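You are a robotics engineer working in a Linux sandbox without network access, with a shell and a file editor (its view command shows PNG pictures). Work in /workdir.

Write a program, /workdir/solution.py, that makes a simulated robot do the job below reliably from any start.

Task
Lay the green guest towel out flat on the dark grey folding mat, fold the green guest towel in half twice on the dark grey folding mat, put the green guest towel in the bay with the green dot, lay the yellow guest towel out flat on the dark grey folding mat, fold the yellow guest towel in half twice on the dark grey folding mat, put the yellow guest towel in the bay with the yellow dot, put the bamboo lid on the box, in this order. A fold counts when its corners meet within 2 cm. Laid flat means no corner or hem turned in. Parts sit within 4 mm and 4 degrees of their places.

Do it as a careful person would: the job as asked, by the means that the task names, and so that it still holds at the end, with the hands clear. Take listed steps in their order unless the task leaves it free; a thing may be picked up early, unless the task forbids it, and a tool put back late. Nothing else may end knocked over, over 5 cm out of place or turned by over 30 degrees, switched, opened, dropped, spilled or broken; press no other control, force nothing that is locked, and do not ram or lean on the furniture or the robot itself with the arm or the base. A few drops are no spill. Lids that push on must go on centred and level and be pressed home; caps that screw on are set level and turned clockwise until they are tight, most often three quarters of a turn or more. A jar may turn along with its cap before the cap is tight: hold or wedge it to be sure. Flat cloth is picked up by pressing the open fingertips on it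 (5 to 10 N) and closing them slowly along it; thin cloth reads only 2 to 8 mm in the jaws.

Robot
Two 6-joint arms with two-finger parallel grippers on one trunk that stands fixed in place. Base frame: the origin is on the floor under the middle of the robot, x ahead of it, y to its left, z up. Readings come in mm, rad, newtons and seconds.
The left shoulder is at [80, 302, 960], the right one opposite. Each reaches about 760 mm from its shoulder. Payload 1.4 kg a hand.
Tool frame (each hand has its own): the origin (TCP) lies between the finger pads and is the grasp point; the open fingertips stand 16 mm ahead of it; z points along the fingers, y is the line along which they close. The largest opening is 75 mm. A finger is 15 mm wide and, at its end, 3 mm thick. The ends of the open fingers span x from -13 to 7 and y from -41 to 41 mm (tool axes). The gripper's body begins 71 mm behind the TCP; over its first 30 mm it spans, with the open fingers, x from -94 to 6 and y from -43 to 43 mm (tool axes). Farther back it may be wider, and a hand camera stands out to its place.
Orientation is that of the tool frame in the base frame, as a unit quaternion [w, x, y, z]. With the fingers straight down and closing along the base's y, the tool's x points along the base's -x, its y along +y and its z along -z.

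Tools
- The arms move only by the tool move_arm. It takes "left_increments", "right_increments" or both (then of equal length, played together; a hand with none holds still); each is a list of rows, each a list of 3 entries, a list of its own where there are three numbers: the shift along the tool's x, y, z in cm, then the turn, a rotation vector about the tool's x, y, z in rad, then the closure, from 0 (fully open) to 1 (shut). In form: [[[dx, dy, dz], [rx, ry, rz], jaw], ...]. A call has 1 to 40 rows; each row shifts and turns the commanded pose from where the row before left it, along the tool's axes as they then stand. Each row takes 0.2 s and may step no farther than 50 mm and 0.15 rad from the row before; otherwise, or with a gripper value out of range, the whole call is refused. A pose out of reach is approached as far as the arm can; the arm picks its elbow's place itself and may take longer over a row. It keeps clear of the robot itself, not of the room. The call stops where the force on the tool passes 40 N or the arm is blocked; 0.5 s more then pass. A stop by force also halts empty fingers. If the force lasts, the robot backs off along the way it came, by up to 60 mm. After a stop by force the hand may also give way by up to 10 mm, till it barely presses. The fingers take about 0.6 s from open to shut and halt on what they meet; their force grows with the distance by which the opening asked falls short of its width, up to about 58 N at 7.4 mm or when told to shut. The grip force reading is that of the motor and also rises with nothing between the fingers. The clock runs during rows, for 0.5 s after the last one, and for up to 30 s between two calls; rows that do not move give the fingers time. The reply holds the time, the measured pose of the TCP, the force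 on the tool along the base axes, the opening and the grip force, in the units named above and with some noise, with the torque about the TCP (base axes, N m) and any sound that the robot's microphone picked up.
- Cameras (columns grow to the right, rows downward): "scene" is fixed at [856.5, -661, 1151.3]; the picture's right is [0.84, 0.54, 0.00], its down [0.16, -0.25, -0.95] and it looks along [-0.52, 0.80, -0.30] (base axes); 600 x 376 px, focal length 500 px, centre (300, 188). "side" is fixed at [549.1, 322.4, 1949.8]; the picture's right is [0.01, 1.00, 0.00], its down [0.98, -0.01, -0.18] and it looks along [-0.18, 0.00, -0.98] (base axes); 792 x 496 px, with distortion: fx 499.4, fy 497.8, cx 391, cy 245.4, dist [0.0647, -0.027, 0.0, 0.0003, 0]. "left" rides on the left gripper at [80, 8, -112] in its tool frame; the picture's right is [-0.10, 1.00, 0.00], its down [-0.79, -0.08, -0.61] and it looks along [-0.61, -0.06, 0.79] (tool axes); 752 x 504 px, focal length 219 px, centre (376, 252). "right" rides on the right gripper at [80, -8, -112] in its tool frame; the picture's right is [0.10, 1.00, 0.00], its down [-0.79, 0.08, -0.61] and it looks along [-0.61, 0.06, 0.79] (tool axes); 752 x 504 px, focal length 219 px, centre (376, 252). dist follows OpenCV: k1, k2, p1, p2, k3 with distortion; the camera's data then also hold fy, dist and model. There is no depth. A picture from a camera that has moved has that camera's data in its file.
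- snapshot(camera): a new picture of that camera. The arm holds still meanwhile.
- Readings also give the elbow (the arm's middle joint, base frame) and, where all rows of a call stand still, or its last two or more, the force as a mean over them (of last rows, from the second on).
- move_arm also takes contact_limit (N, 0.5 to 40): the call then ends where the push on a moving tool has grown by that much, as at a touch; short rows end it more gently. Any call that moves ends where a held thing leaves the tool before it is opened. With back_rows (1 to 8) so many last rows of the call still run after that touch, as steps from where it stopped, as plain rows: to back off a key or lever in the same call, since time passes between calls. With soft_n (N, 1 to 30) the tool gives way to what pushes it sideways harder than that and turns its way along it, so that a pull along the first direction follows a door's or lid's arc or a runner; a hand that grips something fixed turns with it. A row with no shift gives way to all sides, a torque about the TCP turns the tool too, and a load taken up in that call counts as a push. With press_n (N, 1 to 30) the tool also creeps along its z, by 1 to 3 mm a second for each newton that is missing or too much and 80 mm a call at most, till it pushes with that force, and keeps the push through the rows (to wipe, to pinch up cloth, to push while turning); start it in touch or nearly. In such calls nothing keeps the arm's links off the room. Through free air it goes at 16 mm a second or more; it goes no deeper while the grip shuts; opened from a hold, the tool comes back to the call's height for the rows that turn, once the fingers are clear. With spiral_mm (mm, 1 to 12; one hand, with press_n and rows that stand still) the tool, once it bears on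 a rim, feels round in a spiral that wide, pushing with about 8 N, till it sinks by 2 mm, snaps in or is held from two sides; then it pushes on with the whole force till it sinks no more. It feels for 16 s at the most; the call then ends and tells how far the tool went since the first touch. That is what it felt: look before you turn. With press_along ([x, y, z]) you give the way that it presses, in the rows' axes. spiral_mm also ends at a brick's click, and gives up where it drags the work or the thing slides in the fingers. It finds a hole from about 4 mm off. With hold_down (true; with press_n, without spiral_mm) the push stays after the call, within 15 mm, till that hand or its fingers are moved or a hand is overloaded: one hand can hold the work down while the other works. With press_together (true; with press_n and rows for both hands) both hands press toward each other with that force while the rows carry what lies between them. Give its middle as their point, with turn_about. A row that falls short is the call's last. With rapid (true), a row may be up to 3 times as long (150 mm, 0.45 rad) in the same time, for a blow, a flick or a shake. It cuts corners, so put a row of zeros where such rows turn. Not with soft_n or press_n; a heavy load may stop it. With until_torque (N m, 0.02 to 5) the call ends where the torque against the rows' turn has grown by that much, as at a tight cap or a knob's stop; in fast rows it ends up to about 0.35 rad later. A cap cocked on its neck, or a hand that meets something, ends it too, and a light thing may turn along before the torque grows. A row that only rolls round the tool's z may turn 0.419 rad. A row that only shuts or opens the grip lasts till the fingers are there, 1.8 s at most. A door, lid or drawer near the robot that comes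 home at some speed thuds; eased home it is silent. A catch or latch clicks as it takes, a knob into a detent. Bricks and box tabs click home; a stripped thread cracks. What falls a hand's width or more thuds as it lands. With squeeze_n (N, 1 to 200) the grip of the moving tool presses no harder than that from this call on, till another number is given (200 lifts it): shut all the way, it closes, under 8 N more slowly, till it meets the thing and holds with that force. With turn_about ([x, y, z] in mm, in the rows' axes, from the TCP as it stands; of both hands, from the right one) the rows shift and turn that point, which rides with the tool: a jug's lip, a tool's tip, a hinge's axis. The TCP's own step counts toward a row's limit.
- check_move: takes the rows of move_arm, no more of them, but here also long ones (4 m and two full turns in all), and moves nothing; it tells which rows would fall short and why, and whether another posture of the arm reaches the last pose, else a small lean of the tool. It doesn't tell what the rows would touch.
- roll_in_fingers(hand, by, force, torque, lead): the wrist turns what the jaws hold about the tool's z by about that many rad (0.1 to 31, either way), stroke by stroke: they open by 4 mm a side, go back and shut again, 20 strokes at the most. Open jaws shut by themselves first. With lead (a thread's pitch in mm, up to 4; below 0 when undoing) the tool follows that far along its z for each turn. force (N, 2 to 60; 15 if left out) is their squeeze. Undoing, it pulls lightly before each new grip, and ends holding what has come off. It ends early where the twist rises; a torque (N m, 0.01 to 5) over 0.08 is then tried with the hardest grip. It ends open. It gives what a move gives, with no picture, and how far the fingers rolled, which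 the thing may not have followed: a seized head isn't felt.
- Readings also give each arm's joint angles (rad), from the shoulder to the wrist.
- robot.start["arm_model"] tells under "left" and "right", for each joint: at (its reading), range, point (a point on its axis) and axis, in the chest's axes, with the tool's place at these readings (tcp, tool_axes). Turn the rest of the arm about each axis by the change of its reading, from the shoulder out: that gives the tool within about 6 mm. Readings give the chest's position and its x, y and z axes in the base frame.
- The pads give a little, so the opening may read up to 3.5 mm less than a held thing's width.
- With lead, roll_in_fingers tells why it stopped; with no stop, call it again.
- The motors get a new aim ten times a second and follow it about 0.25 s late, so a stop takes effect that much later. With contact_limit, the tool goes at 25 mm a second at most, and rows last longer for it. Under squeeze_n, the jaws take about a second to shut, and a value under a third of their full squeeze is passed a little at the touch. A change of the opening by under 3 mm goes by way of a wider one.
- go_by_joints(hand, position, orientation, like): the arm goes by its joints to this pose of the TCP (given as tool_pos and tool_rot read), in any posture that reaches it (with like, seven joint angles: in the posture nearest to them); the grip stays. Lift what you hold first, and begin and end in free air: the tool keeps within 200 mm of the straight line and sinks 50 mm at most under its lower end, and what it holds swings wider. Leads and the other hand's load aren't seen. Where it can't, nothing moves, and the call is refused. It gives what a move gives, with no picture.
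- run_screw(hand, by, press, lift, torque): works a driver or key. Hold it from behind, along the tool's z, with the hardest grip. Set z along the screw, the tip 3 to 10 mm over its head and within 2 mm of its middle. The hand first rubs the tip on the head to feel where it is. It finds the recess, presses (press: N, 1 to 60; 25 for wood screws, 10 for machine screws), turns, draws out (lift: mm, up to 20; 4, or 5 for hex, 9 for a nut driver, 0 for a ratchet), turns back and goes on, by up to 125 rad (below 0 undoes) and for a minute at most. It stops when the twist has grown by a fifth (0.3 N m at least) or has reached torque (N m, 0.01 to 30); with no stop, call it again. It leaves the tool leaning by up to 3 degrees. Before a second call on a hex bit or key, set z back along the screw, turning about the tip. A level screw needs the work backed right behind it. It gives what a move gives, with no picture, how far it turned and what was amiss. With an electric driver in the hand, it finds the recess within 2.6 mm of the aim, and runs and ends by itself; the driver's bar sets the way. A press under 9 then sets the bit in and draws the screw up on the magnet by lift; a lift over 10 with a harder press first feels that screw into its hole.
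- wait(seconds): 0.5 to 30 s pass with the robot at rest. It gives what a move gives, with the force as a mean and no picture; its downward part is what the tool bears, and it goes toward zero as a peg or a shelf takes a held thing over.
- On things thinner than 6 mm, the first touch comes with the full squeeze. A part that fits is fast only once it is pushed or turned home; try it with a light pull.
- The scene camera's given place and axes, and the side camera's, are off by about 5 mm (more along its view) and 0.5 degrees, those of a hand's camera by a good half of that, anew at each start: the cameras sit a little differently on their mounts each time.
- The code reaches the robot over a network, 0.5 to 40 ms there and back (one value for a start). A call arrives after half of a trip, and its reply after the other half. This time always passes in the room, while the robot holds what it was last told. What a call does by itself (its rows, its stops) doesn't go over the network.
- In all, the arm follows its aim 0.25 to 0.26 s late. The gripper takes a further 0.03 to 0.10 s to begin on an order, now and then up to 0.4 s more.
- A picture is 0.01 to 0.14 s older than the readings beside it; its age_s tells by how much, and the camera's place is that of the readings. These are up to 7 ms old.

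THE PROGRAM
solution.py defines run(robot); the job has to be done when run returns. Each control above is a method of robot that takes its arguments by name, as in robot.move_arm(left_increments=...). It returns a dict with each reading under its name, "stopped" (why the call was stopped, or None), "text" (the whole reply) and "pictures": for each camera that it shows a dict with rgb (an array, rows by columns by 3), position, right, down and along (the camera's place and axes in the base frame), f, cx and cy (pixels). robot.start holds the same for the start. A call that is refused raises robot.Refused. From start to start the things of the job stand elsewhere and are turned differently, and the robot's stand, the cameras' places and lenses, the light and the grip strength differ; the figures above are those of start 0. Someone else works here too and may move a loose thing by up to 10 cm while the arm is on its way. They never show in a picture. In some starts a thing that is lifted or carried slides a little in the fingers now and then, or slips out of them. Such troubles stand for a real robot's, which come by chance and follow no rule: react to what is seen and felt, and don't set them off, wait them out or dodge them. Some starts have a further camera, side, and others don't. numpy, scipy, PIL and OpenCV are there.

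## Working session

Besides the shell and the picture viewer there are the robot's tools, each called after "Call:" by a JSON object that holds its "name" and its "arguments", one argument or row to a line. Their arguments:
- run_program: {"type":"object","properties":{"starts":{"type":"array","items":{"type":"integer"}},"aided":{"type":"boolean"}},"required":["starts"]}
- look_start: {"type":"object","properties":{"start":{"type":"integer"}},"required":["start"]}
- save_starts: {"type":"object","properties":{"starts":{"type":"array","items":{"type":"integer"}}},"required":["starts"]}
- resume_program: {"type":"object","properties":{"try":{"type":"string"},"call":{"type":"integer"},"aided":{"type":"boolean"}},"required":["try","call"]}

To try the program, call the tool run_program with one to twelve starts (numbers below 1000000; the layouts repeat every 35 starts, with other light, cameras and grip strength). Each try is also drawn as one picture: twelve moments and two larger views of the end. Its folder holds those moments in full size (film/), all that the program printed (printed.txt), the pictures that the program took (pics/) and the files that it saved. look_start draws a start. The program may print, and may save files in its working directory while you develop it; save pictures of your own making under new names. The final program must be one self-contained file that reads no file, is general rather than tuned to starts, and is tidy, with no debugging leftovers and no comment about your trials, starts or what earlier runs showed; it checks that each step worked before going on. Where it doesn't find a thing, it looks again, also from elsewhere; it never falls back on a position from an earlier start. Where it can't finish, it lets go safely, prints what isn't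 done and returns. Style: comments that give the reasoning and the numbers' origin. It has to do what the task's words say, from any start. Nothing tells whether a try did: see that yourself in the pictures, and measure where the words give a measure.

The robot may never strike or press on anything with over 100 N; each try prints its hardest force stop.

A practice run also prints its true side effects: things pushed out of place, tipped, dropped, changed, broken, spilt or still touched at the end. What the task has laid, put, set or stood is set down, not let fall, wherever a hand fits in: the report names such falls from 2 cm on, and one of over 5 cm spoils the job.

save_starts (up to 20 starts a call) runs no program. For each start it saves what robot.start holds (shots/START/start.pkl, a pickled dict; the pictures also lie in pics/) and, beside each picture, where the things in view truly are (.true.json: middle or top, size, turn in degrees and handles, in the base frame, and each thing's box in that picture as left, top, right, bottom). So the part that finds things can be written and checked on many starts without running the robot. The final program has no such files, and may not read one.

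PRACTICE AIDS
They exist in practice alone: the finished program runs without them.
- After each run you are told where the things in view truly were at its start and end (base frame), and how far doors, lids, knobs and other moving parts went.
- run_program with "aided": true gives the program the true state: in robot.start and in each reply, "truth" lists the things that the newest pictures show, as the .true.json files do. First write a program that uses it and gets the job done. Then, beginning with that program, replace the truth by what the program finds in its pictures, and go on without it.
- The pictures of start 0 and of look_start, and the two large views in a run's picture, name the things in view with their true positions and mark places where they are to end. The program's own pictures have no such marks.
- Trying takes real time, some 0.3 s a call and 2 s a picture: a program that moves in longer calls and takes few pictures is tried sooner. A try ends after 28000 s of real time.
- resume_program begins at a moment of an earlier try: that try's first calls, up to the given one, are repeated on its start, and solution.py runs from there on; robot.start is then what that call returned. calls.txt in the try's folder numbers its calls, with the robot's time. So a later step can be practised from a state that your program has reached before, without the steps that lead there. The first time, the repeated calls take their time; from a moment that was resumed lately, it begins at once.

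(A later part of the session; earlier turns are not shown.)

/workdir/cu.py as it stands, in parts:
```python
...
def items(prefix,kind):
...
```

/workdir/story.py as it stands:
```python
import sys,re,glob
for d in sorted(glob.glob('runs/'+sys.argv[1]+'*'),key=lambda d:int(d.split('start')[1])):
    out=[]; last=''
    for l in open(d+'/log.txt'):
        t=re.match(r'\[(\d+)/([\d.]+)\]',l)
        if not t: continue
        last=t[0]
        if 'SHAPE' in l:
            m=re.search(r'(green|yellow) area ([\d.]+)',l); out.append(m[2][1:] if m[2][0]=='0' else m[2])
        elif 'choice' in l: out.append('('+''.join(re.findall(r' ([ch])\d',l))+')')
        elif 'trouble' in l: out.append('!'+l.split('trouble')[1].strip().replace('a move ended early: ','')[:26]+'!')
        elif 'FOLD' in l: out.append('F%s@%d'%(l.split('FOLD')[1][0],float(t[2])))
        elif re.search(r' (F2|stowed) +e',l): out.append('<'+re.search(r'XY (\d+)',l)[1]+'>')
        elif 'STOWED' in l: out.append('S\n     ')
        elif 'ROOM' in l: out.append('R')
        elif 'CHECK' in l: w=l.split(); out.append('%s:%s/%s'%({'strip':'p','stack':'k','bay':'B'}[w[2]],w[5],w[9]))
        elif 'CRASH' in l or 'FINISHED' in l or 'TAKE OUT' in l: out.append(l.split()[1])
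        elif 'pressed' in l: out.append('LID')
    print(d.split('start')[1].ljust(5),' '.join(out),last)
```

```bash
cd /workdir; python story.py 063; grep -h -E " strip \[|CHECK stack|F2 +e|  top  |   end |stowed|CHECK bay" runs/063*/log.txt | cut -c1-190 | head -150
```

```text
3     .45 R .45 (cc) .99 1.08 F1@130 p:9/7 p:20/16 !the towel's corners lie 24! (cc) 1.06 F1@221 p:2/1 p:2/10 F2@258 <19> k:19/19 !the towel's corners lie 19! (c) .57 (ch) (ch) (ch) .44 (cc) .45 (cc) .71 (cc) .95 .98 1.00 .99 1.01 1.00 (cc) 1.03 F1@539 p:11/12 p:1/9 F2@575 <14> k:15/14 <12> S
      [1803/608.1]
14    .26 R .26 (ch) .44 (ch) .61 (cc) .67 (cc) .87 (cc) 1.03 1.06 F1@250 p:9/7 p:7/5 !the towel's corners lie 17! (cc) 1.01 1.02 1.04 1.05 1.07 F1@381 p:2/5 p:5/4 F2@421 <19> k:17/19 !the towel's corners lie 17! (c) .48 (ch) .75 (cc) 1.01 [1826/559.5]
20    .45 R .45 R .45 (cc) (ch) (cc) .65 (cc) !stopped in row 8 (left han! .65 (cc) !stopped in row 8 (left han! .65 (c) .53 (ch) .72 (cc) 1.04 1.07 F1@254 p:12/10 p:7/7 F2@292 <19> k:16/19 <31> S
      B:33/31 !the towel's corners lie 33! TAKE .44 (ch) .41 (ch) !out of reach! .44 (c) .42 (c) .35 (c) .37 (ch) (c) .46 (cc) [1867/563.0]
25    .47 R .47 R .47 (cc) .98 1.03 1.07 F1@157 p:20/22 p:12/13 !the towel's corners lie 21! (cc) .98 1.06 F1@243 p:7/6 p:9/8 F2@283 <18> k:18/18 !the towel's corners lie 18! (c) .30 (ch) !the towel is not in the fi! .32 (ch) .42 (cc) .54 (ch) .69 (cc) !the towel is not in the fi! .71 (cc) 1.02 1.06 F1@555 p:9/9 p:11/11 !the towel's corners lie 19! (cc) [1876/600.8]
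71    .45 R .46 (cc) .90 .99 1.07 1.06 F1@154 p:2/2 p:2/8 F2@192 <15> k:15/15 <14> S
      B:19/14 !the towel's corners lie 19! TAKE .45 (cc) .40 (ch) .30 (ch) .33 (ch) .34 (c) .37 (c) .50 (cc) .54 (cc) .99 (cc) [1805/518.6]
72    .47 R .48 (cc) .99 1.06 F1@131 p:4/2 p:2/8 F2@165 <21> k:20/21 !the towel's corners lie 20! (c) .31 (c) .49 (ch) .69 (cc) .86 (cc) !out of reach! .86 (cc) !out of reach! .87 (cc) !out of reach! .87 (cc) !out of reach! .87 (cc) !out of reach! .87 (cc) !out of reach! .87 (cc) !out of reach! .87 (cc) .81 .87 .94 .97 .96 .95 .96 (ch) 1.01 1.06 F1@608 p:11/12 p:8/8 F2@647 <20> k:22/20 !the towel's corners lie 22! (c) [1804/652.5]
75    .45 R .45 (cc) 1.00 (cc) !out of reach! 1.00 (cc) 1.04 1.08 F1@172 p:4/3 p:12/7 !the towel's corners lie 19! (cc) 1.04 F1@253 p:16/17 p:16/16 F2@289 <16> k:13/16 <16> S
      B:20/16 !the towel's corners lie 20! TAKE .49 (cc) .72 (cc) 1.04 F1@457 p:2/4 p:8/5 F2@492 <18> k:17/18 <28> S
      B:29/28 !the towel's corners lie 29! TAKE .37 (ch) (cc) [1877/607.2]
79    .46 R .46 (cc) 1.03 1.06 F1@137 p:10/9 p:9/7 !the towel's corners lie 18! (cc) 1.05 F1@220 p:13/13 p:9/8 !the towel's corners lie 20! (cc) .51 (c) .40 (cc) .44 (cc) .52 (cc) .52 (cc) .54 (c) .40 (ch) .35 (ch) [1803/492.7]
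80    .35 R .36 (ch) (c) !the towel is not in the fi! .43 (cc) 1.05 1.06 1.07 F1@165 p:4/2 p:3/5 F2@202 <23> k:22/23 !the towel's corners lie 22! (c) .50 (ch) .76 (cc) .74 (cc) .63 (cc) .78 (cc) 1.01 1.05 F1@445 p:8/9 p:7/6 F2@480 <15> k:14/15 <22> S
      B:24/22 !the towel's corners lie 24! TAKE .39 (ch) (cc) [1849/585.8]
81    .48 R .48 (cc) 1.00 (cc) 1.00 1.02 1.05 1.06 1.08 1.07 1.07 1.08 (cc) 1.03 1.06 F1@255 p:18/17 p:12/12 !the towel's corners lie 19! (cc) 1.04 1.07 F1@348 p:15/14 p:11/11 F2@386 <30> k:35/30 !the towel's corners lie 35! (c) .46 (ch) (c) .39 (cc) .79 (cc) .79 (cc) .78 (cc) 1.05 [1801/573.0]
85    .46 R .46 (cc) 1.02 F1@118 p:11/12 p:2/7 F2@151 <24> k:22/24 !the towel's corners lie 22! (c) .30 (c) .26 (ch) (c) .27 (c) .32 (c) .45 (cc) .39 (cc) .40 (c) .45 (c) .47 (c) .38 (ch) [1855/524.0]
86    .44 R .44 (cc) .96 .98 .99 .99 (cc) .92 .97 (cc) 1.04 1.07 F1@236 p:17/19 p:9/10 !the towel's corners lie 22! (cc) .54 (c) .37 (cc) .39 (cc) .46 (cc) .46 (c) .49 (c) .51 (c) .49 (c) .50 (c) [1822/573.5]
[923/260.3]    strip [-5.0, -7.6] [-5.0, -3.9] 17.11 8.0
[1273/392.5]    strip [-0.0, -0.1] [-0.0, -4.5] 14.74 7.74
[1322/412.9]    top      tip [23, -35, 77] lean 0.30 e [85, 83, 3, -16] n [35, 39, 36, 32] z [5, 9, 94, 99] seen-true [1.0, 5.0] seen-end [39.0, 43.0]
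[1329/414.9]    end left way 1 flap 41.09 moved 182.12 z 28.74
[1343/421.8]    F2       e [2, -2, 2, -17] n [-2, 2, 0, 4] z [5, 9, 20, 25] XY 19 top 44
[1349/427.1] CHECK stack #318 seen 17 only 17 true 19 tol 17 out 12
[860/264.6]    strip [5.7, -12.1] [5.7, 2.0] 13.38 8.0
[906/282.6]    top      tip [19, -27, 83] lean 0.45 e [87, 89, 6, -7] n [36, 26, 37, 30] z [3, 11, 98, 106] seen-true [-5.0, 2.0] seen-end [36.0, 38.0]
[916/285.7]    end left way 1 flap 38.19 moved 180.06 z 31.22
[930/292.2]    F2       e [-2, 2, -2, -16] n [5, -5, 1, 4] z [3, 11, 19, 21] XY 19 top 35
[937/297.8] CHECK stack #238 seen 16 only 16 true 19 tol 17 out 12
[1023/327.1]    stowed   e [8, -8, -9, -23] n [5, -5, -7, 0] z [9, 18, 24, 28] XY 31 top 45
[1028/330.1] CHECK bay #262 seen 33 only 33 true 31 tol 18 out 12
[425/169.0]    strip [11.2, -17.2] [11.2, 4.9] 20.57 8.0
[728/254.6]    strip [5.2, -4.9] [5.2, 7.5] 13.14 7.59
[768/272.6]    top      tip [21, -36, 79] lean 0.28 e [85, 89, 13, -7] n [42, 40, 40, 32] z [7, 11, 93, 93] seen-true [-1.0, 2.0] seen-end [40.0, 41.0]
[779/276.2]    end left way 1 flap 41.58 moved 181.29 z 29.9
[794/283.2]    F2       e [-2, 2, -5, -16] n [1, -1, 6, 1] z [4, 9, 15, 24] XY 18 top 38
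[800/288.1] CHECK stack #223 seen 18 only 18 true 18 tol 17 out 12
[1749/566.9]    strip [-5.5, -6.6] [-5.5, -10.7] 19.07 7.59
[385/140.5]    strip [-8.4, -1.5] [-8.4, -18.9] 23.87 8.0
[722/231.5]    strip [-0.0, -0.4] [0.0, 1.8] 14.37 6.18
[766/248.4]    top      tip [21, -33, 77] lean 0.48 e [82, 83, 1, -12] n [42, 41, 34, 17] z [6, 12, 94, 95] seen-true [5.0, 1.0] seen-end [40.0, 40.0]
[777/251.7]    end left way 1 flap 42.16 moved 179.73 z 30.01
[792/258.1]    F2       e [-1, 1, 7, -11] n [0, 0, -3, -11] z [5, 11, 20, 25] XY 19 top 46
[798/262.8] CHECK stack #195 seen 19 only 19 true 19 tol 17 out 12
[1592/549.5]    strip [1.3, -10.6] [1.3, 0.6] 13.64 6.18
[1648/566.5]    top      tip [22, -31, 78] lean 0.48 e [79, 83, 6, -14] n [46, 36, 36, 18] z [3, 10, 94, 94] seen-true [4.0, 0.0] seen-end [40.0, 39.0]
[1663/569.1]    end left way 1 flap 41.6 moved 177.46 z 30.81
[1684/575.6]    F2       e [-2, 2, 8, -5] n [5, -5, 0, -4] z [3, 9, 19, 21] XY 14 top 36
[1694/580.8] CHECK stack #436 seen 15 only 15 true 14 tol 17 out 12
[1800/608.1]    stowed   e [-3, 3, 5, -7] n [3, -3, 0, -4] z [9, 18, 26, 29] XY 12 top 42
[433/164.6]    strip [-0.5, 1.9] [-0.5, 1.1] 14.57 8.0
[493/182.8]    top      tip [21, -35, 78] lean 0.51 e [86, 87, -2, -10] n [40, 39, 34, 20] z [6, 12, 96, 99] seen-true [-1.0, 2.0] seen-end [40.0, 42.0]
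[509/185.7]    end left way 1 flap 41.54 moved 180.42 z 29.59
[530/192.3]    F2       e [-1, 1, 4, -11] n [0, 0, 0, -3] z [6, 12, 18, 22] XY 15 top 41
[537/197.4] CHECK stack #162 seen 15 only 15 true 15 tol 17 out 12
[653/226.3]    stowed   e [2, -2, 0, -12] n [0, 0, 3, -4] z [13, 18, 24, 37] XY 14 top 44
[658/229.0] CHECK bay #184 seen 19 only 19 true 14 tol 18 out 12
[389/141.4]    strip [-2.7, 2.6] [-2.7, 1.5] 15.71 8.0
[433/156.7]    top      tip [19, -35, 79] lean 0.36 e [91, 89, 4, -10] n [40, 40, 37, 27] z [7, 13, 96, 94] seen-true [-3.0, 2.0] seen-end [41.0, 42.0]
[442/158.7]    end left way 1 flap 43.36 moved 176.78 z 29.59
[461/165.5]    F2       e [1, -1, 2, -19] n [0, 0, -2, -7] z [7, 13, 19, 25] XY 21 top 46
[471/170.8] CHECK stack #131 seen 20 only 20 true 21 tol 17 out 12
[1688/619.2]    strip [7.1, -9.9] [7.1, -2.7] 12.16 8.0
[1763/637.6]    top      tip [26, -41, 70] lean 0.31 e [82, 86, 19, -11] n [46, 36, 39, 39] z [6, 14, 83, 89] seen-true [-4.0, 4.0] seen-end [39.0, 46.0]
[1777/640.3]    end left way 1 flap 40.87 moved 183.73 z 28.22
[1794/647.3]    F2       e [-3, 3, -6, -15] n [5, -5, 1, 5] z [5, 12, 19, 25] XY 20 top 29
[1803/652.5] CHECK stack #535 seen 22 only 22 true 20 tol 17 out 12
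[535/181.3]    strip [-4.2, -0.1] [-4.2, -11.8] 18.89 8.0
[794/262.9]    strip [11.1, -11.8] [11.1, 11.4] 16.19 7.67
[833/280.5]    top      tip [24, -28, 81] lean 0.27 e [72, 84, 27, -7] n [43, 31, 37, 24] z [4, 8, 91, 89] seen-true [5.0, 1.0] seen-end [37.0, 36.0]
[842/283.1]    end left way 1 flap 39.37 moved 184.25 z 31.82
[855/289.8]    F2       e [-6, 6, 5, -3] n [6, -6, 5, -3] z [4, 7, 12, 27] XY 16 top 35
[863/295.1] CHECK stack #247 seen 13 only 12 true 16 tol 17 out 12
[966/330.0]    stowed   e [-6, 6, -2, -10] n [5, -5, 6, -3] z [9, 9, 19, 30] XY 16 top 41
[971/332.3] CHECK bay #271 seen 20 only 20 true 16 tol 18 out 12
[1361/467.1]    strip [5.2, 0.5] [5.2, 5.8] 12.57 7.67
[1395/482.4]    top      tip [23, -30, 85] lean 0.29 e [83, 86, 6, -5] n [37, 36, 31, 26] z [3, 13, 104, 100] seen-true [-3.0, 1.0] seen-end [37.0, 38.0]
[1407/485.7]    end left way 1 flap 39.3 moved 184.04 z 31.17
[1421/492.4]    F2       e [-1, 1, 0, -17] n [1, -1, 2, -1] z [3, 11, 23, 27] XY 18 top 30
[1427/497.4] CHECK stack #393 seen 17 only 17 true 18 tol 17 out 12
[1506/525.9]    stowed   e [7, -7, -5, -20] n [0, 0, -4, -6] z [9, 18, 28, 33] XY 28 top 41
[1511/528.3] CHECK bay #416 seen 29 only 29 true 28 tol 18 out 12
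[399/148.2]    strip [-4.7, 7.6] [-4.7, -9.8] 18.4 8.0
[742/231.0]    strip [-6.4, 6.5] [-6.4, -11.6] 19.78 8.0
[487/176.2]    strip [-3.0, 2.2] [-3.0, 3.3] 16.04 8.0
[556/193.4]    top      tip [20, -34, 79] lean 0.54 e [86, 85, 4, -3] n [40, 40, 31, 29] z [8, 14, 100, 95] seen-true [-1.0, -2.0] seen-end [41.0, 41.0]
[571/196.0]    end left way 1 flap 43.28 moved 174.91 z 31.63
[590/202.4]    F2       e [1, -1, 8, -15] n [0, 0, -7, -8] z [8, 14, 20, 25] XY 23 top 47
[597/207.1] CHECK stack #162 seen 22 only 22 true 23 tol 17 out 12
[1376/455.6]    strip [6.7, -5.4] [6.7, -3.1] 11.24 8.0
[1418/471.8]    top      tip [24, -33, 73] lean 0.48 e [81, 83, 2, -12] n [43, 38, 32, 22] z [3, 15, 90, 95] seen-true [-1.0, -0.0] seen-end [38.0, 38.0]
[1427/474.4]    end left way 1 flap 40.37 moved 181.61 z 29.44
[1442/480.8]    F2       e [-1, 1, -3, -14] n [2, -2, 1, 0] z [3, 14, 19, 23] XY 15 top 38
[1448/486.0] CHECK stack #365 seen 14 only 14 true 15 tol 17 out 12
[1538/514.8]    stowed   e [-3, 3, -4, -19] n [0, 0, 1, 2] z [9, 19, 23, 29] XY 22 top 43
[1543/517.1] CHECK bay #388 seen 24 only 24 true 22 tol 18 out 12
[800/265.9]    strip [12.1, -14.8] [12.1, 1.9] 19.17 8.0
[1046/359.0]    strip [10.0, -13.5] [10.0, 5.0] 16.81 7.49
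[1087/376.9]    top      tip [21, -38, 73] lean 0.55 e [83, 88, 18, -5] n [51, 40, 35, 24] z [3, 8, 89, 88] seen-true [-1.0, 0.0] seen-end [38.0, 43.0]
[1096/379.7]    end left way 1 flap 39.88 moved 183.31 z 27.63
[1110/386.3]    F2       e [-3, 3, -9, -24] n [5, -5, -6, -15] z [3, 8, 19, 28] XY 30 top 45
[1116/391.0] CHECK stack #321 seen 35 only 35 true 30 tol 17 out 12
[371/127.9]    strip [0.6, -10.1] [0.6, 1.5] 14.06 8.0
[417/142.5]    top      tip [26, -34, 78] lean 0.30 e [71, 77, 3, -26] n [46, 35, 37, 13] z [9, 11, 93, 86] seen-true [8.0, 0.0] seen-end [38.0, 41.0]
[426/144.4]    end left way 1 flap 39.67 moved 183.2 z 31.38
[444/151.1]    F2       e [-3, 3, 20, 16] n [5, -5, -1, -6] z [6, 9, 14, 22] XY 24 top 44
[454/156.1] CHECK stack #115 seen 22 only 22 true 24 tol 17 out 12
[699/247.4]    strip [-8.4, 4.0] [-8.4, -14.9] 21.98 8.0
```

```bash
cd /workdir && cat f1s.py f1r.py; ls *.py | tr '\n' ' '; for r in $(ls runs | cut -c1-3 | sort -u | tail -32); do n=$(ls -d runs/$r* | wc -l); f=$(ls runs/$r*/log.txt 2>/dev/null| head -1); echo -n "$r n=$n $(tail -1 $f | cut -d' ' -f1) | "; done
```

```text
import pickle,glob,sys,re,numpy as np
from dev import *
rows=[]
for d in sorted(glob.glob('runs/'+sys.argv[1]+'*'),key=lambda d:int(d.split('start')[1])):
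    try: F=pickle.load(open(d+'/folds.pkl','rb')); S=pickle.load(open(d+'/shapes.pkl','rb'))
    except: continue
    log=open(d+'/log.txt').read().split('\n'); pin=[l for l in log if 'pinched:' in l]; k=0; lastcall=-99
    for f in F:
        if f['k']!=1: continue
        sh=[s for s in S if s['call']<f['call'] and s['n']][-1]
        if sh['call']==lastcall: continue
        lastcall=sh['call']
        C=f['C']; p,yaw,half=f['block']; N=heading(yaw); E=heading(yaw+np.pi/2)
        C0=sh['C']; m=C0.mean(0); lab=''.join(str(int(np.argmax((C0-m)@(a*N+b*E)))) for a,b in((1,1),(1,-1),(-1,-1),(-1,1)))
        fl,fr,nr,nl=map(int,lab)
        # top = near half?
        out=[]
        for far,near in((fl,nl),(fr,nr)):
            top,low=(far,near) if C[far,2]>C[near,2] else (near,far)
            D=C[top]-C[low]; out.append('%s n%+3d e%+3d'%('F' if top==far else 'N',D@N,D@E))
        print(d[-2:],lab,'L',out[0],'R',out[1],'open',sh['truth']['lies_open'],'z',C0[:,2].astype(int)-740,'yaw0 %+d'%np.degrees(bearing(C0[fl]+C0[fr]-C0[nl]-C0[nr])),'yaw %+d'%np.degrees(yaw),'sides',[int(dist(C0[a],C0[b])) for a,b in((fl,fr),(fl,nl),(nl,nr),(fr,nr),(fl,nr),(fr,nl))],pin[k].split('line')[1]); k+=1
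import subprocess,re,numpy as np
X=[];Y=[]
for l in subprocess.run('python f1s.py 062',shell=True,capture_output=True,text=True).stdout.strip().split('\n'):
    lab=list(map(int,l[3:7])); m=re.findall(r'([FN]) n *([+-]\d+) e *([+-]\d+)',l); c=eval(re.findall(r'\]  (\[.*?\]) miss',l)[0])
    s=[1 if k=='F' else -1 for k,_,_ in m]; Y.append([s[0]*int(m[0][1]),s[1]*int(m[1][1]),s[0]*int(m[0][2]),s[1]*int(m[1][2])]); X.append([c[lab[0]]+c[lab[3]],c[lab[1]]+c[lab[2]],1])
X=np.array(X,float);Y=np.array(Y,float)
B=np.linalg.lstsq(X,Y,rcond=None)[0]; print(B.round(2),(Y-X@B).std(0),Y.mean(0),Y.std(0))
M=Y@np.array([[.5,.5,0,0],[-.5,.5,0,0],[0,0,.5,.5]]).T; print('mean n, half slant, e',M.mean(0),M.std(0)); B=np.linalg.lstsq(X,M,rcond=None)[0]; print(B.round(2),(M-X@B).std(0))
aft.py aft2.py build.py cl.py cl2.py cl3.py cu.py cz.py cz1.py det.py dev.py dist.py errfit.py ex2.py ex3.py ex4.py ex5.py ex6.py f1m.py f1r.py f1s.py f1stat.py f2.py f2s.py f2v.py first.py hue.py kin.py loc.py mc.py mc2.py mock.py mont.py pix.py pk.py pk2.py raw.py rg.py rk.py rounds.py sa.py seq.py show.py sol_060.py solution.py story.py summ.py t1.py t10.py t11.py t12.py t2.py t3.py t4.py t5.py t6.py t7.py t8.py t9.py t_mat.py top.py tv.py vis.py 032 n=1 [128/126.5] | 033 n=1 [88/119.1] | 034 n=1 [110/125.9] | 035 n=1 [96/126.2] | 036 n=1 [92/122.8] | 037 n=1 [118/128.9] | 038 n=1 [98/123.9] | 039 n=1 [110/131.1] | 040 n=2 [1633/530.5] | 041 n=1 [16/111.0] | 042 n=1 [58/115.7] | 043 n=1 [83/123.0] | 044 n=1 [61/126.0] | 045 n=1 [47/122.6] | 046 n=1 [86/126.7] | 047 n=1 [198/156.7] | 048 n=1 [177/176.4] | 049 n=1 [238/186.9] | 050 n=1 [187/195.6] | 051 n=1 [228/197.7] | 052 n=1 [4/128.7] | 053 n=1 [166/191.7] | 054 n=1 [93/98.5] | 055 n=1 [243/162.6] | 056 n=1 [13/111.4] | 057 n=1 [70/144.6] | 058 n=1 [90/135.6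] | 059 n=1 [70/145.4] | 060 n=1  | 061 n=12 [2405/857.8] | 062 n=12 [3322/1236.9] | 063 n=12 [1826/559.5] | 
```

```bash
cd /workdir && sed -i 's/python f1s.py 062/python f1s.py 062; python f1s.py 063/' f1r.py && python f1r.py; python f1s.py 063 | cut -c1-170; nproc; ls NOTES* notes* *.md *.txt 2>/dev/null; for r in 040 061 062; do for f in runs/$r*/log.txt; do tail -1 $f | cut -d' ' -f1; done | tr '\n' ' '; echo; done; for r in 0{01..31}; do n=$(ls -d runs/$r* 2>/dev/null| wc -l); f=$(ls runs/$r*/log.txt 2>/dev/null| head -1); echo -n "$r n=$n $(tail -1 $f | cut -d' ' -f1) | "; done
```

```text
[[ 0.46  0.23 -0.15 -0.14]
 [ 0.32  0.88  0.18  0.17]
 [-1.79  9.86  3.9   4.06]] [4.77072786 4.30904575 4.68728746 4.07585075] [-6.078125  3.9375    3.828125  3.96875 ] [5.87182012 6.26965659 4.94202226 4.31193384]
mean n, half slant, e [-1.0703125  5.0078125  3.8984375] [4.77858765 3.74947099 4.4504035 ]
[[ 0.34 -0.11 -0.15]
 [ 0.6   0.28  0.18]
 [ 4.04  5.82  3.98]] [3.1209861  3.30504244 4.19475058]
t3 3210 L F n -3 e -5 R F n-14 e -6 open 1.0 z [ 3  3 11  4] yaw0 -2 yaw +1 sides [255, 255, 255, 252, 362, 357]  [-104, -114, 96, 99] miss [-1, 0] [-2, -1]
t3 3210 L F n -1 e +0 R F n +9 e +0 open 0.99 z [3 8 5 3] yaw0 +0 yaw -1 sides [256, 251, 257, 252, 358, 359]  [-102, -102, 101, 103] miss [-2, 1] [-2, -3]
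t3 1230 L F n-10 e +4 R F n +9 e +2 open 0.96 z [ 7  4 10  3] yaw0 -1 yaw +0 sides [250, 251, 257, 249, 355, 356]  [-111, 101, 103, -97] miss [-2, 2] [0, -4]
14 3210 L F n -5 e -3 R F n -3 e -3 open 1.0 z [3 5 3 5] yaw0 -4 yaw -1 sides [257, 256, 255, 255, 364, 359]  [-97, -105, 87, 88] miss [-3, 1] [-1, -1]
14 3210 L F n +5 e +0 R F n -3 e -1 open 1.0 z [3 3 3 3] yaw0 -5 yaw -3 sides [256, 251, 259, 258, 366, 358]  [-103, -103, 97, 102] miss [-3, 1] [-1, -2]
20 1230 L F n-10 e +1 R F n +4 e +5 open 1.0 z [5 4 3 3] yaw0 +0 yaw -4 sides [256, 257, 258, 253, 364, 359]  [-110, 103, 97, -104] miss [-1, 1] [0, 0]
25 3210 L N n+19 e-10 R F n +5 e+12 open 1.0 z [3 3 9 3] yaw0 -9 yaw -2 sides [255, 254, 253, 250, 362, 355]  [-109, -105, 99, 84] miss [0, 0] [-1, -1]
25 3210 L F n -3 e +4 R F n +6 e +4 open 1.0 z [3 3 6 3] yaw0 +0 yaw -3 sides [258, 258, 258, 246, 363, 357]  [-99, -103, 100, 104] miss [2, -2] [2, 0]
25 2301 L F n -7 e -3 R F n-10 e -3 open 1.0 z [6 4 5 6] yaw0 +0 yaw -5 sides [257, 253, 253, 256, 357, 363]  [-104, -109, 100, 97] miss [-2, 0] [-1, 0]
71 3210 L F n +0 e +2 R F n +8 e +1 open 1.0 z [3 3 6 4] yaw0 -9 yaw -1 sides [253, 254, 255, 255, 363, 356]  [-103, -107, 99, 103] miss [-3, 1] [-2, -2]
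72 3210 L F n +0 e -1 R F n +5 e -5 open 1.0 z [3 3 6 4] yaw0 -2 yaw +0 sides [254, 258, 257, 251, 357, 364]  [-116, -103, 103, 99] miss [-3, 0] [0, -1]
72 2301 L F n-10 e +6 R F n -3 e +6 open 1.0 z [3 3 5 3] yaw0 -1 yaw -1 sides [258, 258, 253, 256, 366, 358]  [-106, -112, 101, 99] miss [-1, -1] [2, 0]
75 0321 L F n +0 e -3 R F n -6 e -2 open 1.0 z [3 3 6 5] yaw0 +0 yaw -2 sides [259, 257, 256, 257, 366, 361]  [104, -102, -111, 100] miss [-4, 2] [-2, -3]
75 0321 L F n-12 e+11 R F n+11 e+11 open 0.97 z [3 3 3 3] yaw0 +0 yaw -2 sides [248, 257, 259, 248, 355, 360]  [104, -109, -103, 96] miss [0, 1] [-1, -3]
75 2301 L F n -2 e +2 R F n +3 e +3 open 0.98 z [ 9  4 11  3] yaw0 -1 yaw -4 sides [249, 253, 257, 250, 353, 359]  [-103, -111, 103, 98] miss [-3, 1] [-1, -2]
79 3210 L F n -9 e +2 R F n +5 e +4 open 1.0 z [3 3 8 3] yaw0 -6 yaw +0 sides [253, 253, 254, 254, 363, 354]  [-95, -109, 97, 92] miss [1, -2] [-4, 0]
79 3210 L F n-11 e +5 R F n +5 e +6 open 0.99 z [3 3 7 3] yaw0 +0 yaw +0 sides [255, 254, 258, 253, 364, 357]  [-97, -108, 100, 90] miss [-1, 1] [-2, -1]
80 3210 L F n +1 e -1 R F n +4 e -2 open 1.0 z [3 3 3 6] yaw0 -4 yaw -2 sides [253, 254, 256, 255, 361, 359]  [-97, -105, 97, 100] miss [-2, 0] [-1, 1]
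80 0123 L F n -5 e +6 R F n +0 e +5 open 0.98 z [6 8 5 3] yaw0 -7 yaw -3 sides [257, 254, 250, 254, 360, 358]  [101, 96, -105, -111] miss [0, 3] [0, -1]
81 2103 L F n-13 e+10 R F n +2 e+12 open 1.0 z [3 3 3 3] yaw0 +0 yaw -2 sides [256, 255, 255, 255, 364, 357]  [-105, 97, 104, -108] miss [-3, 2] [-3, -1]
81 2103 L F n-12 e +7 R F n +6 e +9 open 1.0 z [ 3  3  3 10] yaw0 -2 yaw +0 sides [254, 253, 259, 258, 362, 362]  [-103, 99, 103, -107] miss [-1, 1] [-2, 1]
85 3210 L F n -9 e +6 R F n +6 e +3 open 0.96 z [ 3  3 10  4] yaw0 +0 yaw +1 sides [249, 247, 256, 248, 355, 351]  [-98, -107, 98, 101] miss [0, 1] [-4, -2]
86 0321 L F n-15 e+10 R F n +3 e +9 open 1.0 z [3 3 4 3] yaw0 -7 yaw -3 sides [258, 254, 254, 256, 360, 363]  [90, -111, -102, 100] miss [-2, 1] [-3, 0]
2
[1633/530.5] [4382/1252.3] 
[2405/857.8] [2404/839.4] [2402/843.5] [2414/853.3] [2405/823.4] [2401/1070.2] [2473/846.0] [2402/818.8] [2411/844.1] [2401/831.0] [2454/858.3] [2449/776.0] 
[3322/1236.9] [3373/1214.7] [3356/1166.7] [3302/1180.2] [3389/1164.1] [3306/1117.3] [3316/1233.1] [3371/1134.6] [3331/1141.9] [3302/1259.0] [3360/1174.0] [3300/1123.6] 
001 n=0  | 002 n=0  | 003 n=0  | 004 n=1  | 005 n=1 [44/23.0] | 006 n=1 [367/92.4] | 007 n=4 [188/104.4] | 008 n=1 [79/68.3] | 009 n=3 [83/33.1] | 010 n=4 [99/44.4] | 011 n=1 [117/78.6] | 012 n=1 [65/95.5] | 013 n=1 [134/110.1] | 014 n=1 [139/110.8] | 015 n=1  | 016 n=1 [100/134.3] | 017 n=1 [112/135.8] | 018 n=6 [295/87.7] | 019 n=1 [31/138.1] | 020 n=1 [48/141.4] | 021 n=1 [44/154.2] | 022 n=1 [56/154.7] | 023 n=1 [115/162.6] | 024 n=1 [57/164.0] | 025 n=1  | 026 n=1 [74/61.4] | 027 n=1 [397/235.0] | 028 n=1 [121/157.9] | 029 n=1 [34/258.5] | 030 n=1 [56/151.9] | 031 n=12 [1813/593.3] | 
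```

```bash
cd /workdir && cat > sw.py <<'EOF'
import re,glob,sys,numpy as np
def vals(l): return [np.array(eval(x)) for x in re.findall(r'(\[[-\d, ]+\])',l.split(']',1)[1])[:3]]
for d in sorted(sum((glob.glob('runs/'+p+'*') for p in sys.argv[1:]),[])):
    if not glob.glob(d+'/log.txt'): continue
    F=O=P=None
    for l in open(d+'/log.txt'):
        if re.search(r' F2 +e',l): F=vals(l); xy=re.search(r'XY (\d+)',l)[1]
        elif ' stow ' in l: st=l.split('stow')[1].strip()
        elif ' pinch ' in l: P=re.findall(r"'[lr]', ([\d.]+)",l)
        elif 'over bay' in l and ' e ' in l: O=vals(l)
        elif re.search(r' stowed +e',l) and F:
            S=vals(l); de=S[0]-F[0]; dn=S[1]-F[1]
            print(d[5:].replace('_start','/').ljust(7),xy,'->',re.search(r'XY (\d+)',l)[1],'e',F[0],'d',de-de[1],'n',F[1],'d',dn-dn[1],'z',S[2],'w',P,st[:5],st.split(']')[-1],re.findall(r'\[.*?\]',st)[2] if st.count('[')>2 else '')
EOF
python sw.py 05 061 062 063; grep -B12 -A3 " strip \[" runs/063_start79/log.txt | cut -c1-200 | head -60
```

```text
055/16  27 -> 62 e [  0   0   1 -20] d [  4   0 -23 -26] n [-6  6 15 12] d [-8  0  8 11] z [12 11  9 20] w ['8.3'] left   [1.0, -0.1, 0.0]
061/10  50 -> 64 e [  8  -8  -4 -39] d [  6   0  -6 -10] n [-1  1  5 16] d [ -6   0   1 -11] z [10 16 20 27] w ['8.5'] left   [0.9, 0.3, 0.0]
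061/10  17 -> 29 e [ -4   4  -3 -12] d [-2  0 -3 -1] n [ 3 -3  5  5] d [ 6  0 10 14] z [14 18 33 34] w ['8.5'] left   [1.0, 0.1, 0.0]
061/10  15 -> 15 e [ 0  0 13 -2] d [-10   0 -11 -11] n [-1  1  3  0] d [0 0 1 4] z [ 9  9 28 33] w ['8.8'] left   [1.0, 0.1, 0.0]
061/13  21 -> 21 e [  0   0  -4 -19] d [-2  0 -2 -1] n [-1  1 10  6] d [4 0 3 2] z [ 9 15 23 27] w ['10.1'] left   [1.0, -0.1, 0.0]
061/13  16 -> 20 e [-2  2  5 -3] d [-8  0  1 -1] n [ 8 -8  3 -3] d [0 0 0 5] z [ 9  9 14 29] w ['7.9'] left   [1.0, 0.1, 0.0]
061/13  16 -> 18 e [  0   0   5 -11] d [ 4  0 -3 -1] n [ 5 -5  2 -2] d [ 2  0  6 11] z [ 9 21 29 34] w ['9.5'] left   [1.0, 0.1, 0.0]
061/21  11 -> 18 e [ 4 -4  3 -6] d [-2  0 -3 -1] n [-4  4  5 -1] d [ -6   0 -10 -13] z [12  9 25 33] w ['8.4'] left   [1.0, 0.0, 0.0]
061/23  17 -> 23 e [ -2   2   0 -13] d [-2  0 -7 -6] n [-3  3 10  9] d [2 0 2 4] z [ 9 13 20 28] w ['10.7'] left   [1.0, -0.1, 0.0]
061/23  13 -> 13 e [-1  1  3 -9] d [-6  0 -1 -2] n [-1  1  7  4] d [12  0 -5  0] z [ 9 12 29 31] w ['8.6'] left   [1.0, -0.0, 0.0]
061/23  29 -> 179 e [-1  1 13 -1] d [-162    0    3    2] n [-4  4 22 16] d [28  0 -3  0] z [11  9 14 22] w ['7.8'] left   [1.0, 0.2, 0.0]
061/25  27 -> 21 e [ -5   5 -13 -21] d [10  0  8 12] n [ 10 -10   5  -3] d [ 0  0 -1 -1] z [16 25 26 36] w ['8.3'] left   [1.0, -0.0, 0.0]
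061/26  27 -> 38 e [  0   0 -14 -27] d [-4  0 -8 -8] n [-2  2  6  3] d [ 2  0  8 13] z [13 27 30 31] w ['8.6'] left   [1.0, 0.1, 0.0]
061/8   23 -> 28 e [  1  -1  -1 -20] d [ -2   0 -10  -7] n [-6  6 -2 -8] d [ 2  0 -3  1] z [ 9 13 20 29] w ['10.8'] left   [1.0, -0.3, 0.0]
061/8   20 -> 18 e [-3  3  7 -8] d [ 2  0 -2  1] n [ 5 -5  4 11] d [ 4  0 -5 -2] z [ 9 10 21 33] w ['8.7'] left   [1.0, 0.1, 0.0]
062/81  21 -> 20 e [-1  1  7 -7] d [-2  0 -8 -6] n [ 0  0 19  8] d [ 4  0  1 -2] z [ 9 13 28 32] w ['7.6'] left   19.4 [1.0, 0.1, 0.0]
062/81  17 -> 14 e [-6  6  4 -3] d [ 4  0  1 -4] n [ 6 -6  6 -1] d [-12   0  -2   0] z [ 9 23 25 49] w ['8.6'] left   19.92 [1.0, 0.1, 0.0]
063/20  19 -> 31 e [ -2   2  -2 -16] d [20  0  3  3] n [ 5 -5  1  4] d [ 0  0 -8 -4] z [ 9 18 24 28] w ['10.6'] left   21.51 [1.0, 0.0, 0.0]
063/3   14 -> 12 e [-2  2  8 -5] d [-2  0 -4 -3] n [ 5 -5  0 -4] d [-4  0 -2 -2] z [ 9 18 26 29] w ['8.6'] left   21.62 [1.0, -0.0, 0.0]
063/71  15 -> 14 e [ -1   1   4 -11] d [ 6  0 -1  2] n [ 0  0  0 -3] d [ 0  0  3 -1] z [13 18 24 37] w ['8.8'] left   19.04 [1.0, 0.0, 0.0]
063/75  16 -> 16 e [-6  6  5 -3] d [ 0  0 -7 -7] n [ 6 -6  5 -3] d [-2  0  0 -1] z [ 9  9 19 30] w ['9.3'] left   21.09 [1.0, -0.0, 0.0]
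063/75  18 -> 28 e [ -1   1   0 -17] d [16  0  3  5] n [ 1 -1  2 -1] d [-2  0 -7 -6] z [ 9 18 28 33] w ['10.5'] left   20.89 [1.0, -0.0, 0.0]
063/80  15 -> 22 e [ -1   1  -3 -14] d [-4  0 -3 -7] n [ 2 -2  1  0] d [-4  0 -2  0] z [ 9 19 23 29] w ['7.8'] left   20.06 [1.0, 0.0, 0.0]
[123/46.4]    pinch 55.0 [('r', 7.8)]
[184/60.0] SHAPE 2 #54 green area 0.46 whole open 0.43 top 792 at [67, 76]
[184/60.0]    choice 0.0 c2:33 c3:18
[218/78.6]    pinch 55.0 [('l', 3.9), ('r', 7.0)]
[236/84.1]    taut 184.67 212.46 -1.0
[260/93.9] SHAPE 3 #76 green area 1.03 whole open 0.97 top 759 far-left-near-right [250, 239, 255, 255] diag 353 353 at [-1, 9]
[277/104.8] SHAPE 4 #87 green area 1.06 whole open 1.0 top 749 far-left-near-right [254, 251, 255, 256] diag 363 355 at [7, 15]
[333/124.9]    pinch 55.0 [('l', 4.7), ('r', 7.8)]
[337/124.9]    pinched: corners along closing line [-95, -109, 97, 92] miss [1, -2] [-4, 0]
[383/137.5] FOLD1 #111 green size [127.1, 257.1] filled 0.99 area 0.519 yaw 0
[390/142.6] CHECK strip #114 seen 10 only 10 true 9 tol 0 out 12
[398/148.2] CHECK strip #117 seen 9 only 9 true 7 tol 0 out 12
[399/148.2]    strip [-4.7, 7.6] [-4.7, -9.8] 18.4 8.0
[399/148.2]    trouble the towel's corners lie 18 mm apart
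[399/148.2]    choice 0.0 c3:32 c1:31
[441/162.2]    pinch 24.0 [('l', 0.0), ('r', 0.0)]
[518/174.5]    pinch 31.0 [('l', 2.3), ('r', 3.5)]
[566/179.5]    taut 214.58 241.85 -1.0
[629/189.9] SHAPE 5 #145 green area 1.05 whole open 0.99 top 748 far-left-near-right [256, 255, 259, 254] diag 364 360 at [12, 1]
[678/207.5]    pinch 55.0 [('l', 5.1), ('r', 7.4)]
[682/207.5]    pinched: corners along closing line [-97, -108, 100, 90] miss [-1, 1] [-2, -1]
[724/220.1] FOLD1 #167 green size [127.1, 256.7] filled 1.01 area 0.527 yaw 0
[732/225.5] CHECK strip #170 seen 13 only 16 true 13 tol 0 out 12
[741/231.0] CHECK strip #173 seen 9 only 9 true 8 tol 0 out 12
[742/231.0]    strip [-6.4, 6.5] [-6.4, -11.6] 19.78 8.0
[742/231.0]    trouble the towel's corners lie 20 mm apart
[742/231.0]    choice 0.0 c3:30 c2:32
[798/249.8]    pinch 24.0 [('l', 0.0), ('r', 0.0)]
```

```bash
cd /workdir && grep -h " pinch " runs/063*/log.txt | python -c "
import sys,re,collections
T=collections.defaultdict(list)
for l in sys.stdin:
    w=float(l.split()[2]); T[w]+=[float(x) for x in re.findall(r\"'[lr]', ([\d.]+)\",l)]
for w,v in sorted(T.items()): print(w,len(v),sorted(v) if w!=55 else '')
"; for s in 79 86 85; do grep -A14 "corners lie" runs/063_start$s/log.txt | cut -c1-150 | tail -15; echo; done; grep -B4 -A2 -m3 "out of reach" runs/063_start72/log.txt | cut -c1-420;  grep -B4 -A2 -m1 "out of reach" runs/063_start75/log.txt | cut -c1-420; grep -B4 -A2 -m1 "out of reach" runs/063_start20/log.txt | cut -c1-420
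```

```text
24.0 50 [0.0, 0.0, 0.0, 0.0, 0.0, 0.0, 0.0, 0.0, 0.0, 0.0, 0.0, 0.0, 0.0, 0.0, 0.0, 0.0, 0.0, 0.0, 0.0, 0.0, 0.0, 0.0, 0.0, 0.0, 0.0, 0.0, 0.0, 0.0, 0.0, 0.0, 0.0, 0.0, 0.0, 0.4, 2.3, 2.5, 2.9, 2.9, 3.2, 3.4, 3.5, 3.7, 3.9, 4.0, 4.2, 4.3, 4.4, 4.8, 4.8, 5.0]
31.0 31 [0.0, 0.0, 0.0, 0.0, 0.0, 0.0, 0.0, 0.0, 0.0, 0.5, 2.1, 2.3, 2.3, 2.5, 2.5, 2.5, 2.7, 2.8, 2.8, 2.8, 3.0, 3.1, 3.1, 3.5, 3.6, 4.0, 4.0, 4.2, 4.3, 7.0, 8.2]
38.0 10 [0.0, 0.0, 2.7, 3.2, 3.2, 3.8, 3.8, 4.6, 6.4, 6.5]
45.0 2 [2.8, 5.8]
55.0 211 
56.0 14 [5.8, 6.2, 6.3, 6.5, 6.8, 6.8, 7.0, 7.0, 7.2, 7.4, 7.6, 7.6, 7.7, 7.9]
66.0 6 [7.8, 8.6, 8.8, 9.3, 10.5, 10.6]
[742/231.0]    trouble the towel's corners lie 20 mm apart
[742/231.0]    choice 0.0 c3:30 c2:32
[798/249.8]    pinch 24.0 [('l', 0.0), ('r', 0.0)]
[847/263.4] #189 L 2 [456, 46, 771] F [-0.2, -0.4, -0.4] w 0.0 43.7 R 2 [460, -162, 769] F [0.0, 0.2, 0.1] w 3.9 57.2 stopped in row 2 (left hand): th
[865/270.5] SHAPE 6 #197 green area 0.51 whole open 0.49 top 772 at [12, -1]
[865/270.5]    choice 0.0 c1:96
[888/279.1] #205 R 8 [389, -172, 765] F [-1.3, -0.7, 6.7] w 3.9 0.1 stopped in row 5 (right hand): the held thing left the tool; the commanded pose is
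[891/280.2]    closing a move ended early: stopped in row 5 (right hand): the held thing left the tool; the commanded pose is now the measured one
[899/282.9]    pinch 24.0 [('r', 0.0)]
[943/296.3]    pinch 31.0 [('r', 0.0)]
[967/303.7]    pinch 38.0 [('r', 2.7)]
[1018/316.2] SHAPE 7 #226 green area 0.40 whole open 0.36 top 794 at [-3, -36]
[1018/316.2]    choice 0.0 c2:31 c3:23
[1079/334.4]    pinch 55.0 [('l', 4.3), ('r', 7.4)]
[1112/340.9]    taut 220.9 257.49 -1.0

[699/247.4]    trouble the towel's corners lie 22 mm apart
[699/247.4]    choice 0.0 c0:31 c3:31
[756/265.3]    pinch 24.0 [('l', 4.8), ('r', 0.0)]
[788/273.1] #217 R 2 [472, -154, 771] F [-1.3, 0.6, -0.8] w 0.0 45.6 stopped in row 2 (right hand): the held thing left the tool; the commanded pose i
[818/284.8] SHAPE 11 #225 green area 0.54 whole open 0.51 top 761 at [19, 8]
[818/284.8]    choice 0.0 c0:97
[837/292.2] #232 L 8 [400, 55, 767] F [-0.2, 0.0, 8.0] w 3.9 0.1 stopped in row 5 (left hand): the held thing left the tool; the commanded pose is now
[840/293.4]    closing a move ended early: stopped in row 5 (left hand): the held thing left the tool; the commanded pose is now the measured one
[849/296.1]    pinch 24.0 [('l', 0.0)]
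[872/303.0]    pinch 31.0 [('l', 0.0)]
[897/309.9]    pinch 38.0 [('l', 3.2)]
[931/320.9] SHAPE 12 #251 green area 0.37 whole open 0.33 top 780 at [-6, 34]
[931/320.9]    choice 0.0 c0:19 c2:47
[980/337.7]    pinch 55.0 [('l', 8.5), ('r', 6.4)]
[1009/342.5]    taut 173.95 206.37 -1.0

[454/156.1]    trouble the towel's corners lie 22 mm apart
[454/156.1]    choice 0.0 c3:24
[494/167.2] #123 L 8 [460, 114, 775] F [0.9, -0.5, 1.4] w 4.0 0.0 stopped in row 5 (left hand): the held thing left the tool; the commanded pose is no
[501/168.3]    closing a move ended early: stopped in row 5 (left hand): the held thing left the tool; the commanded pose is now the measured one
[516/171.0]    pinch 24.0 [('l', 0.0)]
[557/177.8]    pinch 31.0 [('l', 3.0)]
[566/179.3] #132 L 37 [456, 115, 816] F [-0.2, -0.6, 0.6] w 0.0 45.1 stopped in row 5 (left hand): the held thing left the tool; the commanded pose is
[578/185.3] SHAPE 4 #139 green area 0.30 whole open 0.27 top 779 at [31, 40]
[578/185.3]    choice 0.0 c3:133
[632/198.5]    pinch 24.0 [('r', 0.0)]
[652/203.5] #151 R 8 [389, 39, 776] F [-2.7, -2.5, 0.9] w 11.8 6.0 stopped in row 4 (right hand): the held thing left the tool; the commanded pose is 
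[670/209.2]    closing a move ended early: stopped in row 4 (right hand): the held thing left the tool; the commanded pose is now the measured one
[681/211.9]    pinch 31.0 [('r', 0.5)]
[747/224.9]    pinch 38.0 [('r', 3.8)]
[796/235.8] SHAPE 5 #166 green area 0.26 whole open 0.25 top 788 at [-76, -135]

[923/292.9]    taut 207.83 231.78 -1.0
[959/305.2] SHAPE 8 #213 green area 0.86 whole open 0.81 top 766 at [-7, 23]
[959/305.2]    choice 0.0 c1:32 c0:32
[962/305.2]    refused 20.51
[975/314.0] #225 L 2 [274, 46, 762] F [-0.4, 0.0, 6.7] w 54.9 0.0 left hand out of reach, approached as far as the arm can: row 1 (row 1: the arm would meet the robot's body; short by 7.0 mm and 0.0 rad)
[977/315.0]    touch a move ended early: out of reach
[978/315.7] #227 L 3 [274, 46, 762] F [-0.5, 0.9, 7.1] w 54.9 0.1 left hand out of reach, approached as far as the arm can: row 1 (row 1: the arm would meet the robot's body; short by 8.0 mm and 0.0 rad)
[981/316.7]    trouble a move ended early: out of reach
[992/322.4] SHAPE 9 #234 green area 0.86 whole open 0.81 top 766 at [-6, 23]
[231/82.8]    choice 0.0 c2:32 c1:31
[235/82.8]    refused 15.71
[238/82.8]    refused 22.23
[242/82.8]    refused 28.66
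[250/90.2] #77 L 18 [301, -34, 865] F [0.5, -0.9, -0.4] w 57.0 0.2 R 18 [489, -44, 870] F [-0.8, -0.8, -0.3] w 57.0 0.1 left hand out of reach, approached as far as the arm can: row 15 (row 15: the arm would meet the other arm; short by 10.0 mm and 0.035 rad) right hand out of reach, approached as far as the arm can: row 15 (row 15: the arm would meet the other arm; short by 13.0 mm and 0.105 rad)
[251/91.7]    trouble a move ended early: out of reach
[253/93.3] #80 L 3 [295, -33, 866] F [0.2, -0.8, 1.3] w 55.0 0.3 R 3 [495, -45, 872] F [-0.9, -1.2, -0.2] w 55.0 0.0 left hand out of reach, approached as far as the arm can: row 1 (row 1: the arm would meet the other arm; short by 9.0 mm and 0.0 rad) right hand out of reach, approached as far as the arm can: row 1 (row 1: the arm would meet the other arm; short by 9.0 mm and 0.0 rad)
[246/88.4]    pinch 55.0 [('l', 8.1), ('r', 6.7)]
[278/94.7]    taut 163.35 195.92 1.0
[314/104.6] SHAPE 4 #82 green area 0.65 whole open 0.61 top 788 at [-8, 0]
[314/104.6]    choice 0.0 c2:35 c3:30
[318/107.6] #85 L 9 [520, -14, 885] F [2.2, -1.1, -0.8] w 57.1 0.0 R 9 [378, -102, 879] F [1.4, 0.8, 0.0] w 59.6 3.9 left hand out of reach, approached as far as the arm can: row 8 (row 8: the arm would meet the other arm; short by 33.0 mm and 0.035 rad) right hand out of reach, approached as far as the arm can: row 8 (row 8: the arm would meet the other arm; short by 21.0 mm and 0.017 rad) stopped in row 8 (left han
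[319/108.5]    trouble a move ended early: stopped in row 8 (left hand): the arm was blocked (arm near the other arm); the commanded pose is now the measured one
[326/112.4] SHAPE 5 #92 green area 0.65 whole open 0.61 top 788 at [-8, 0]
```

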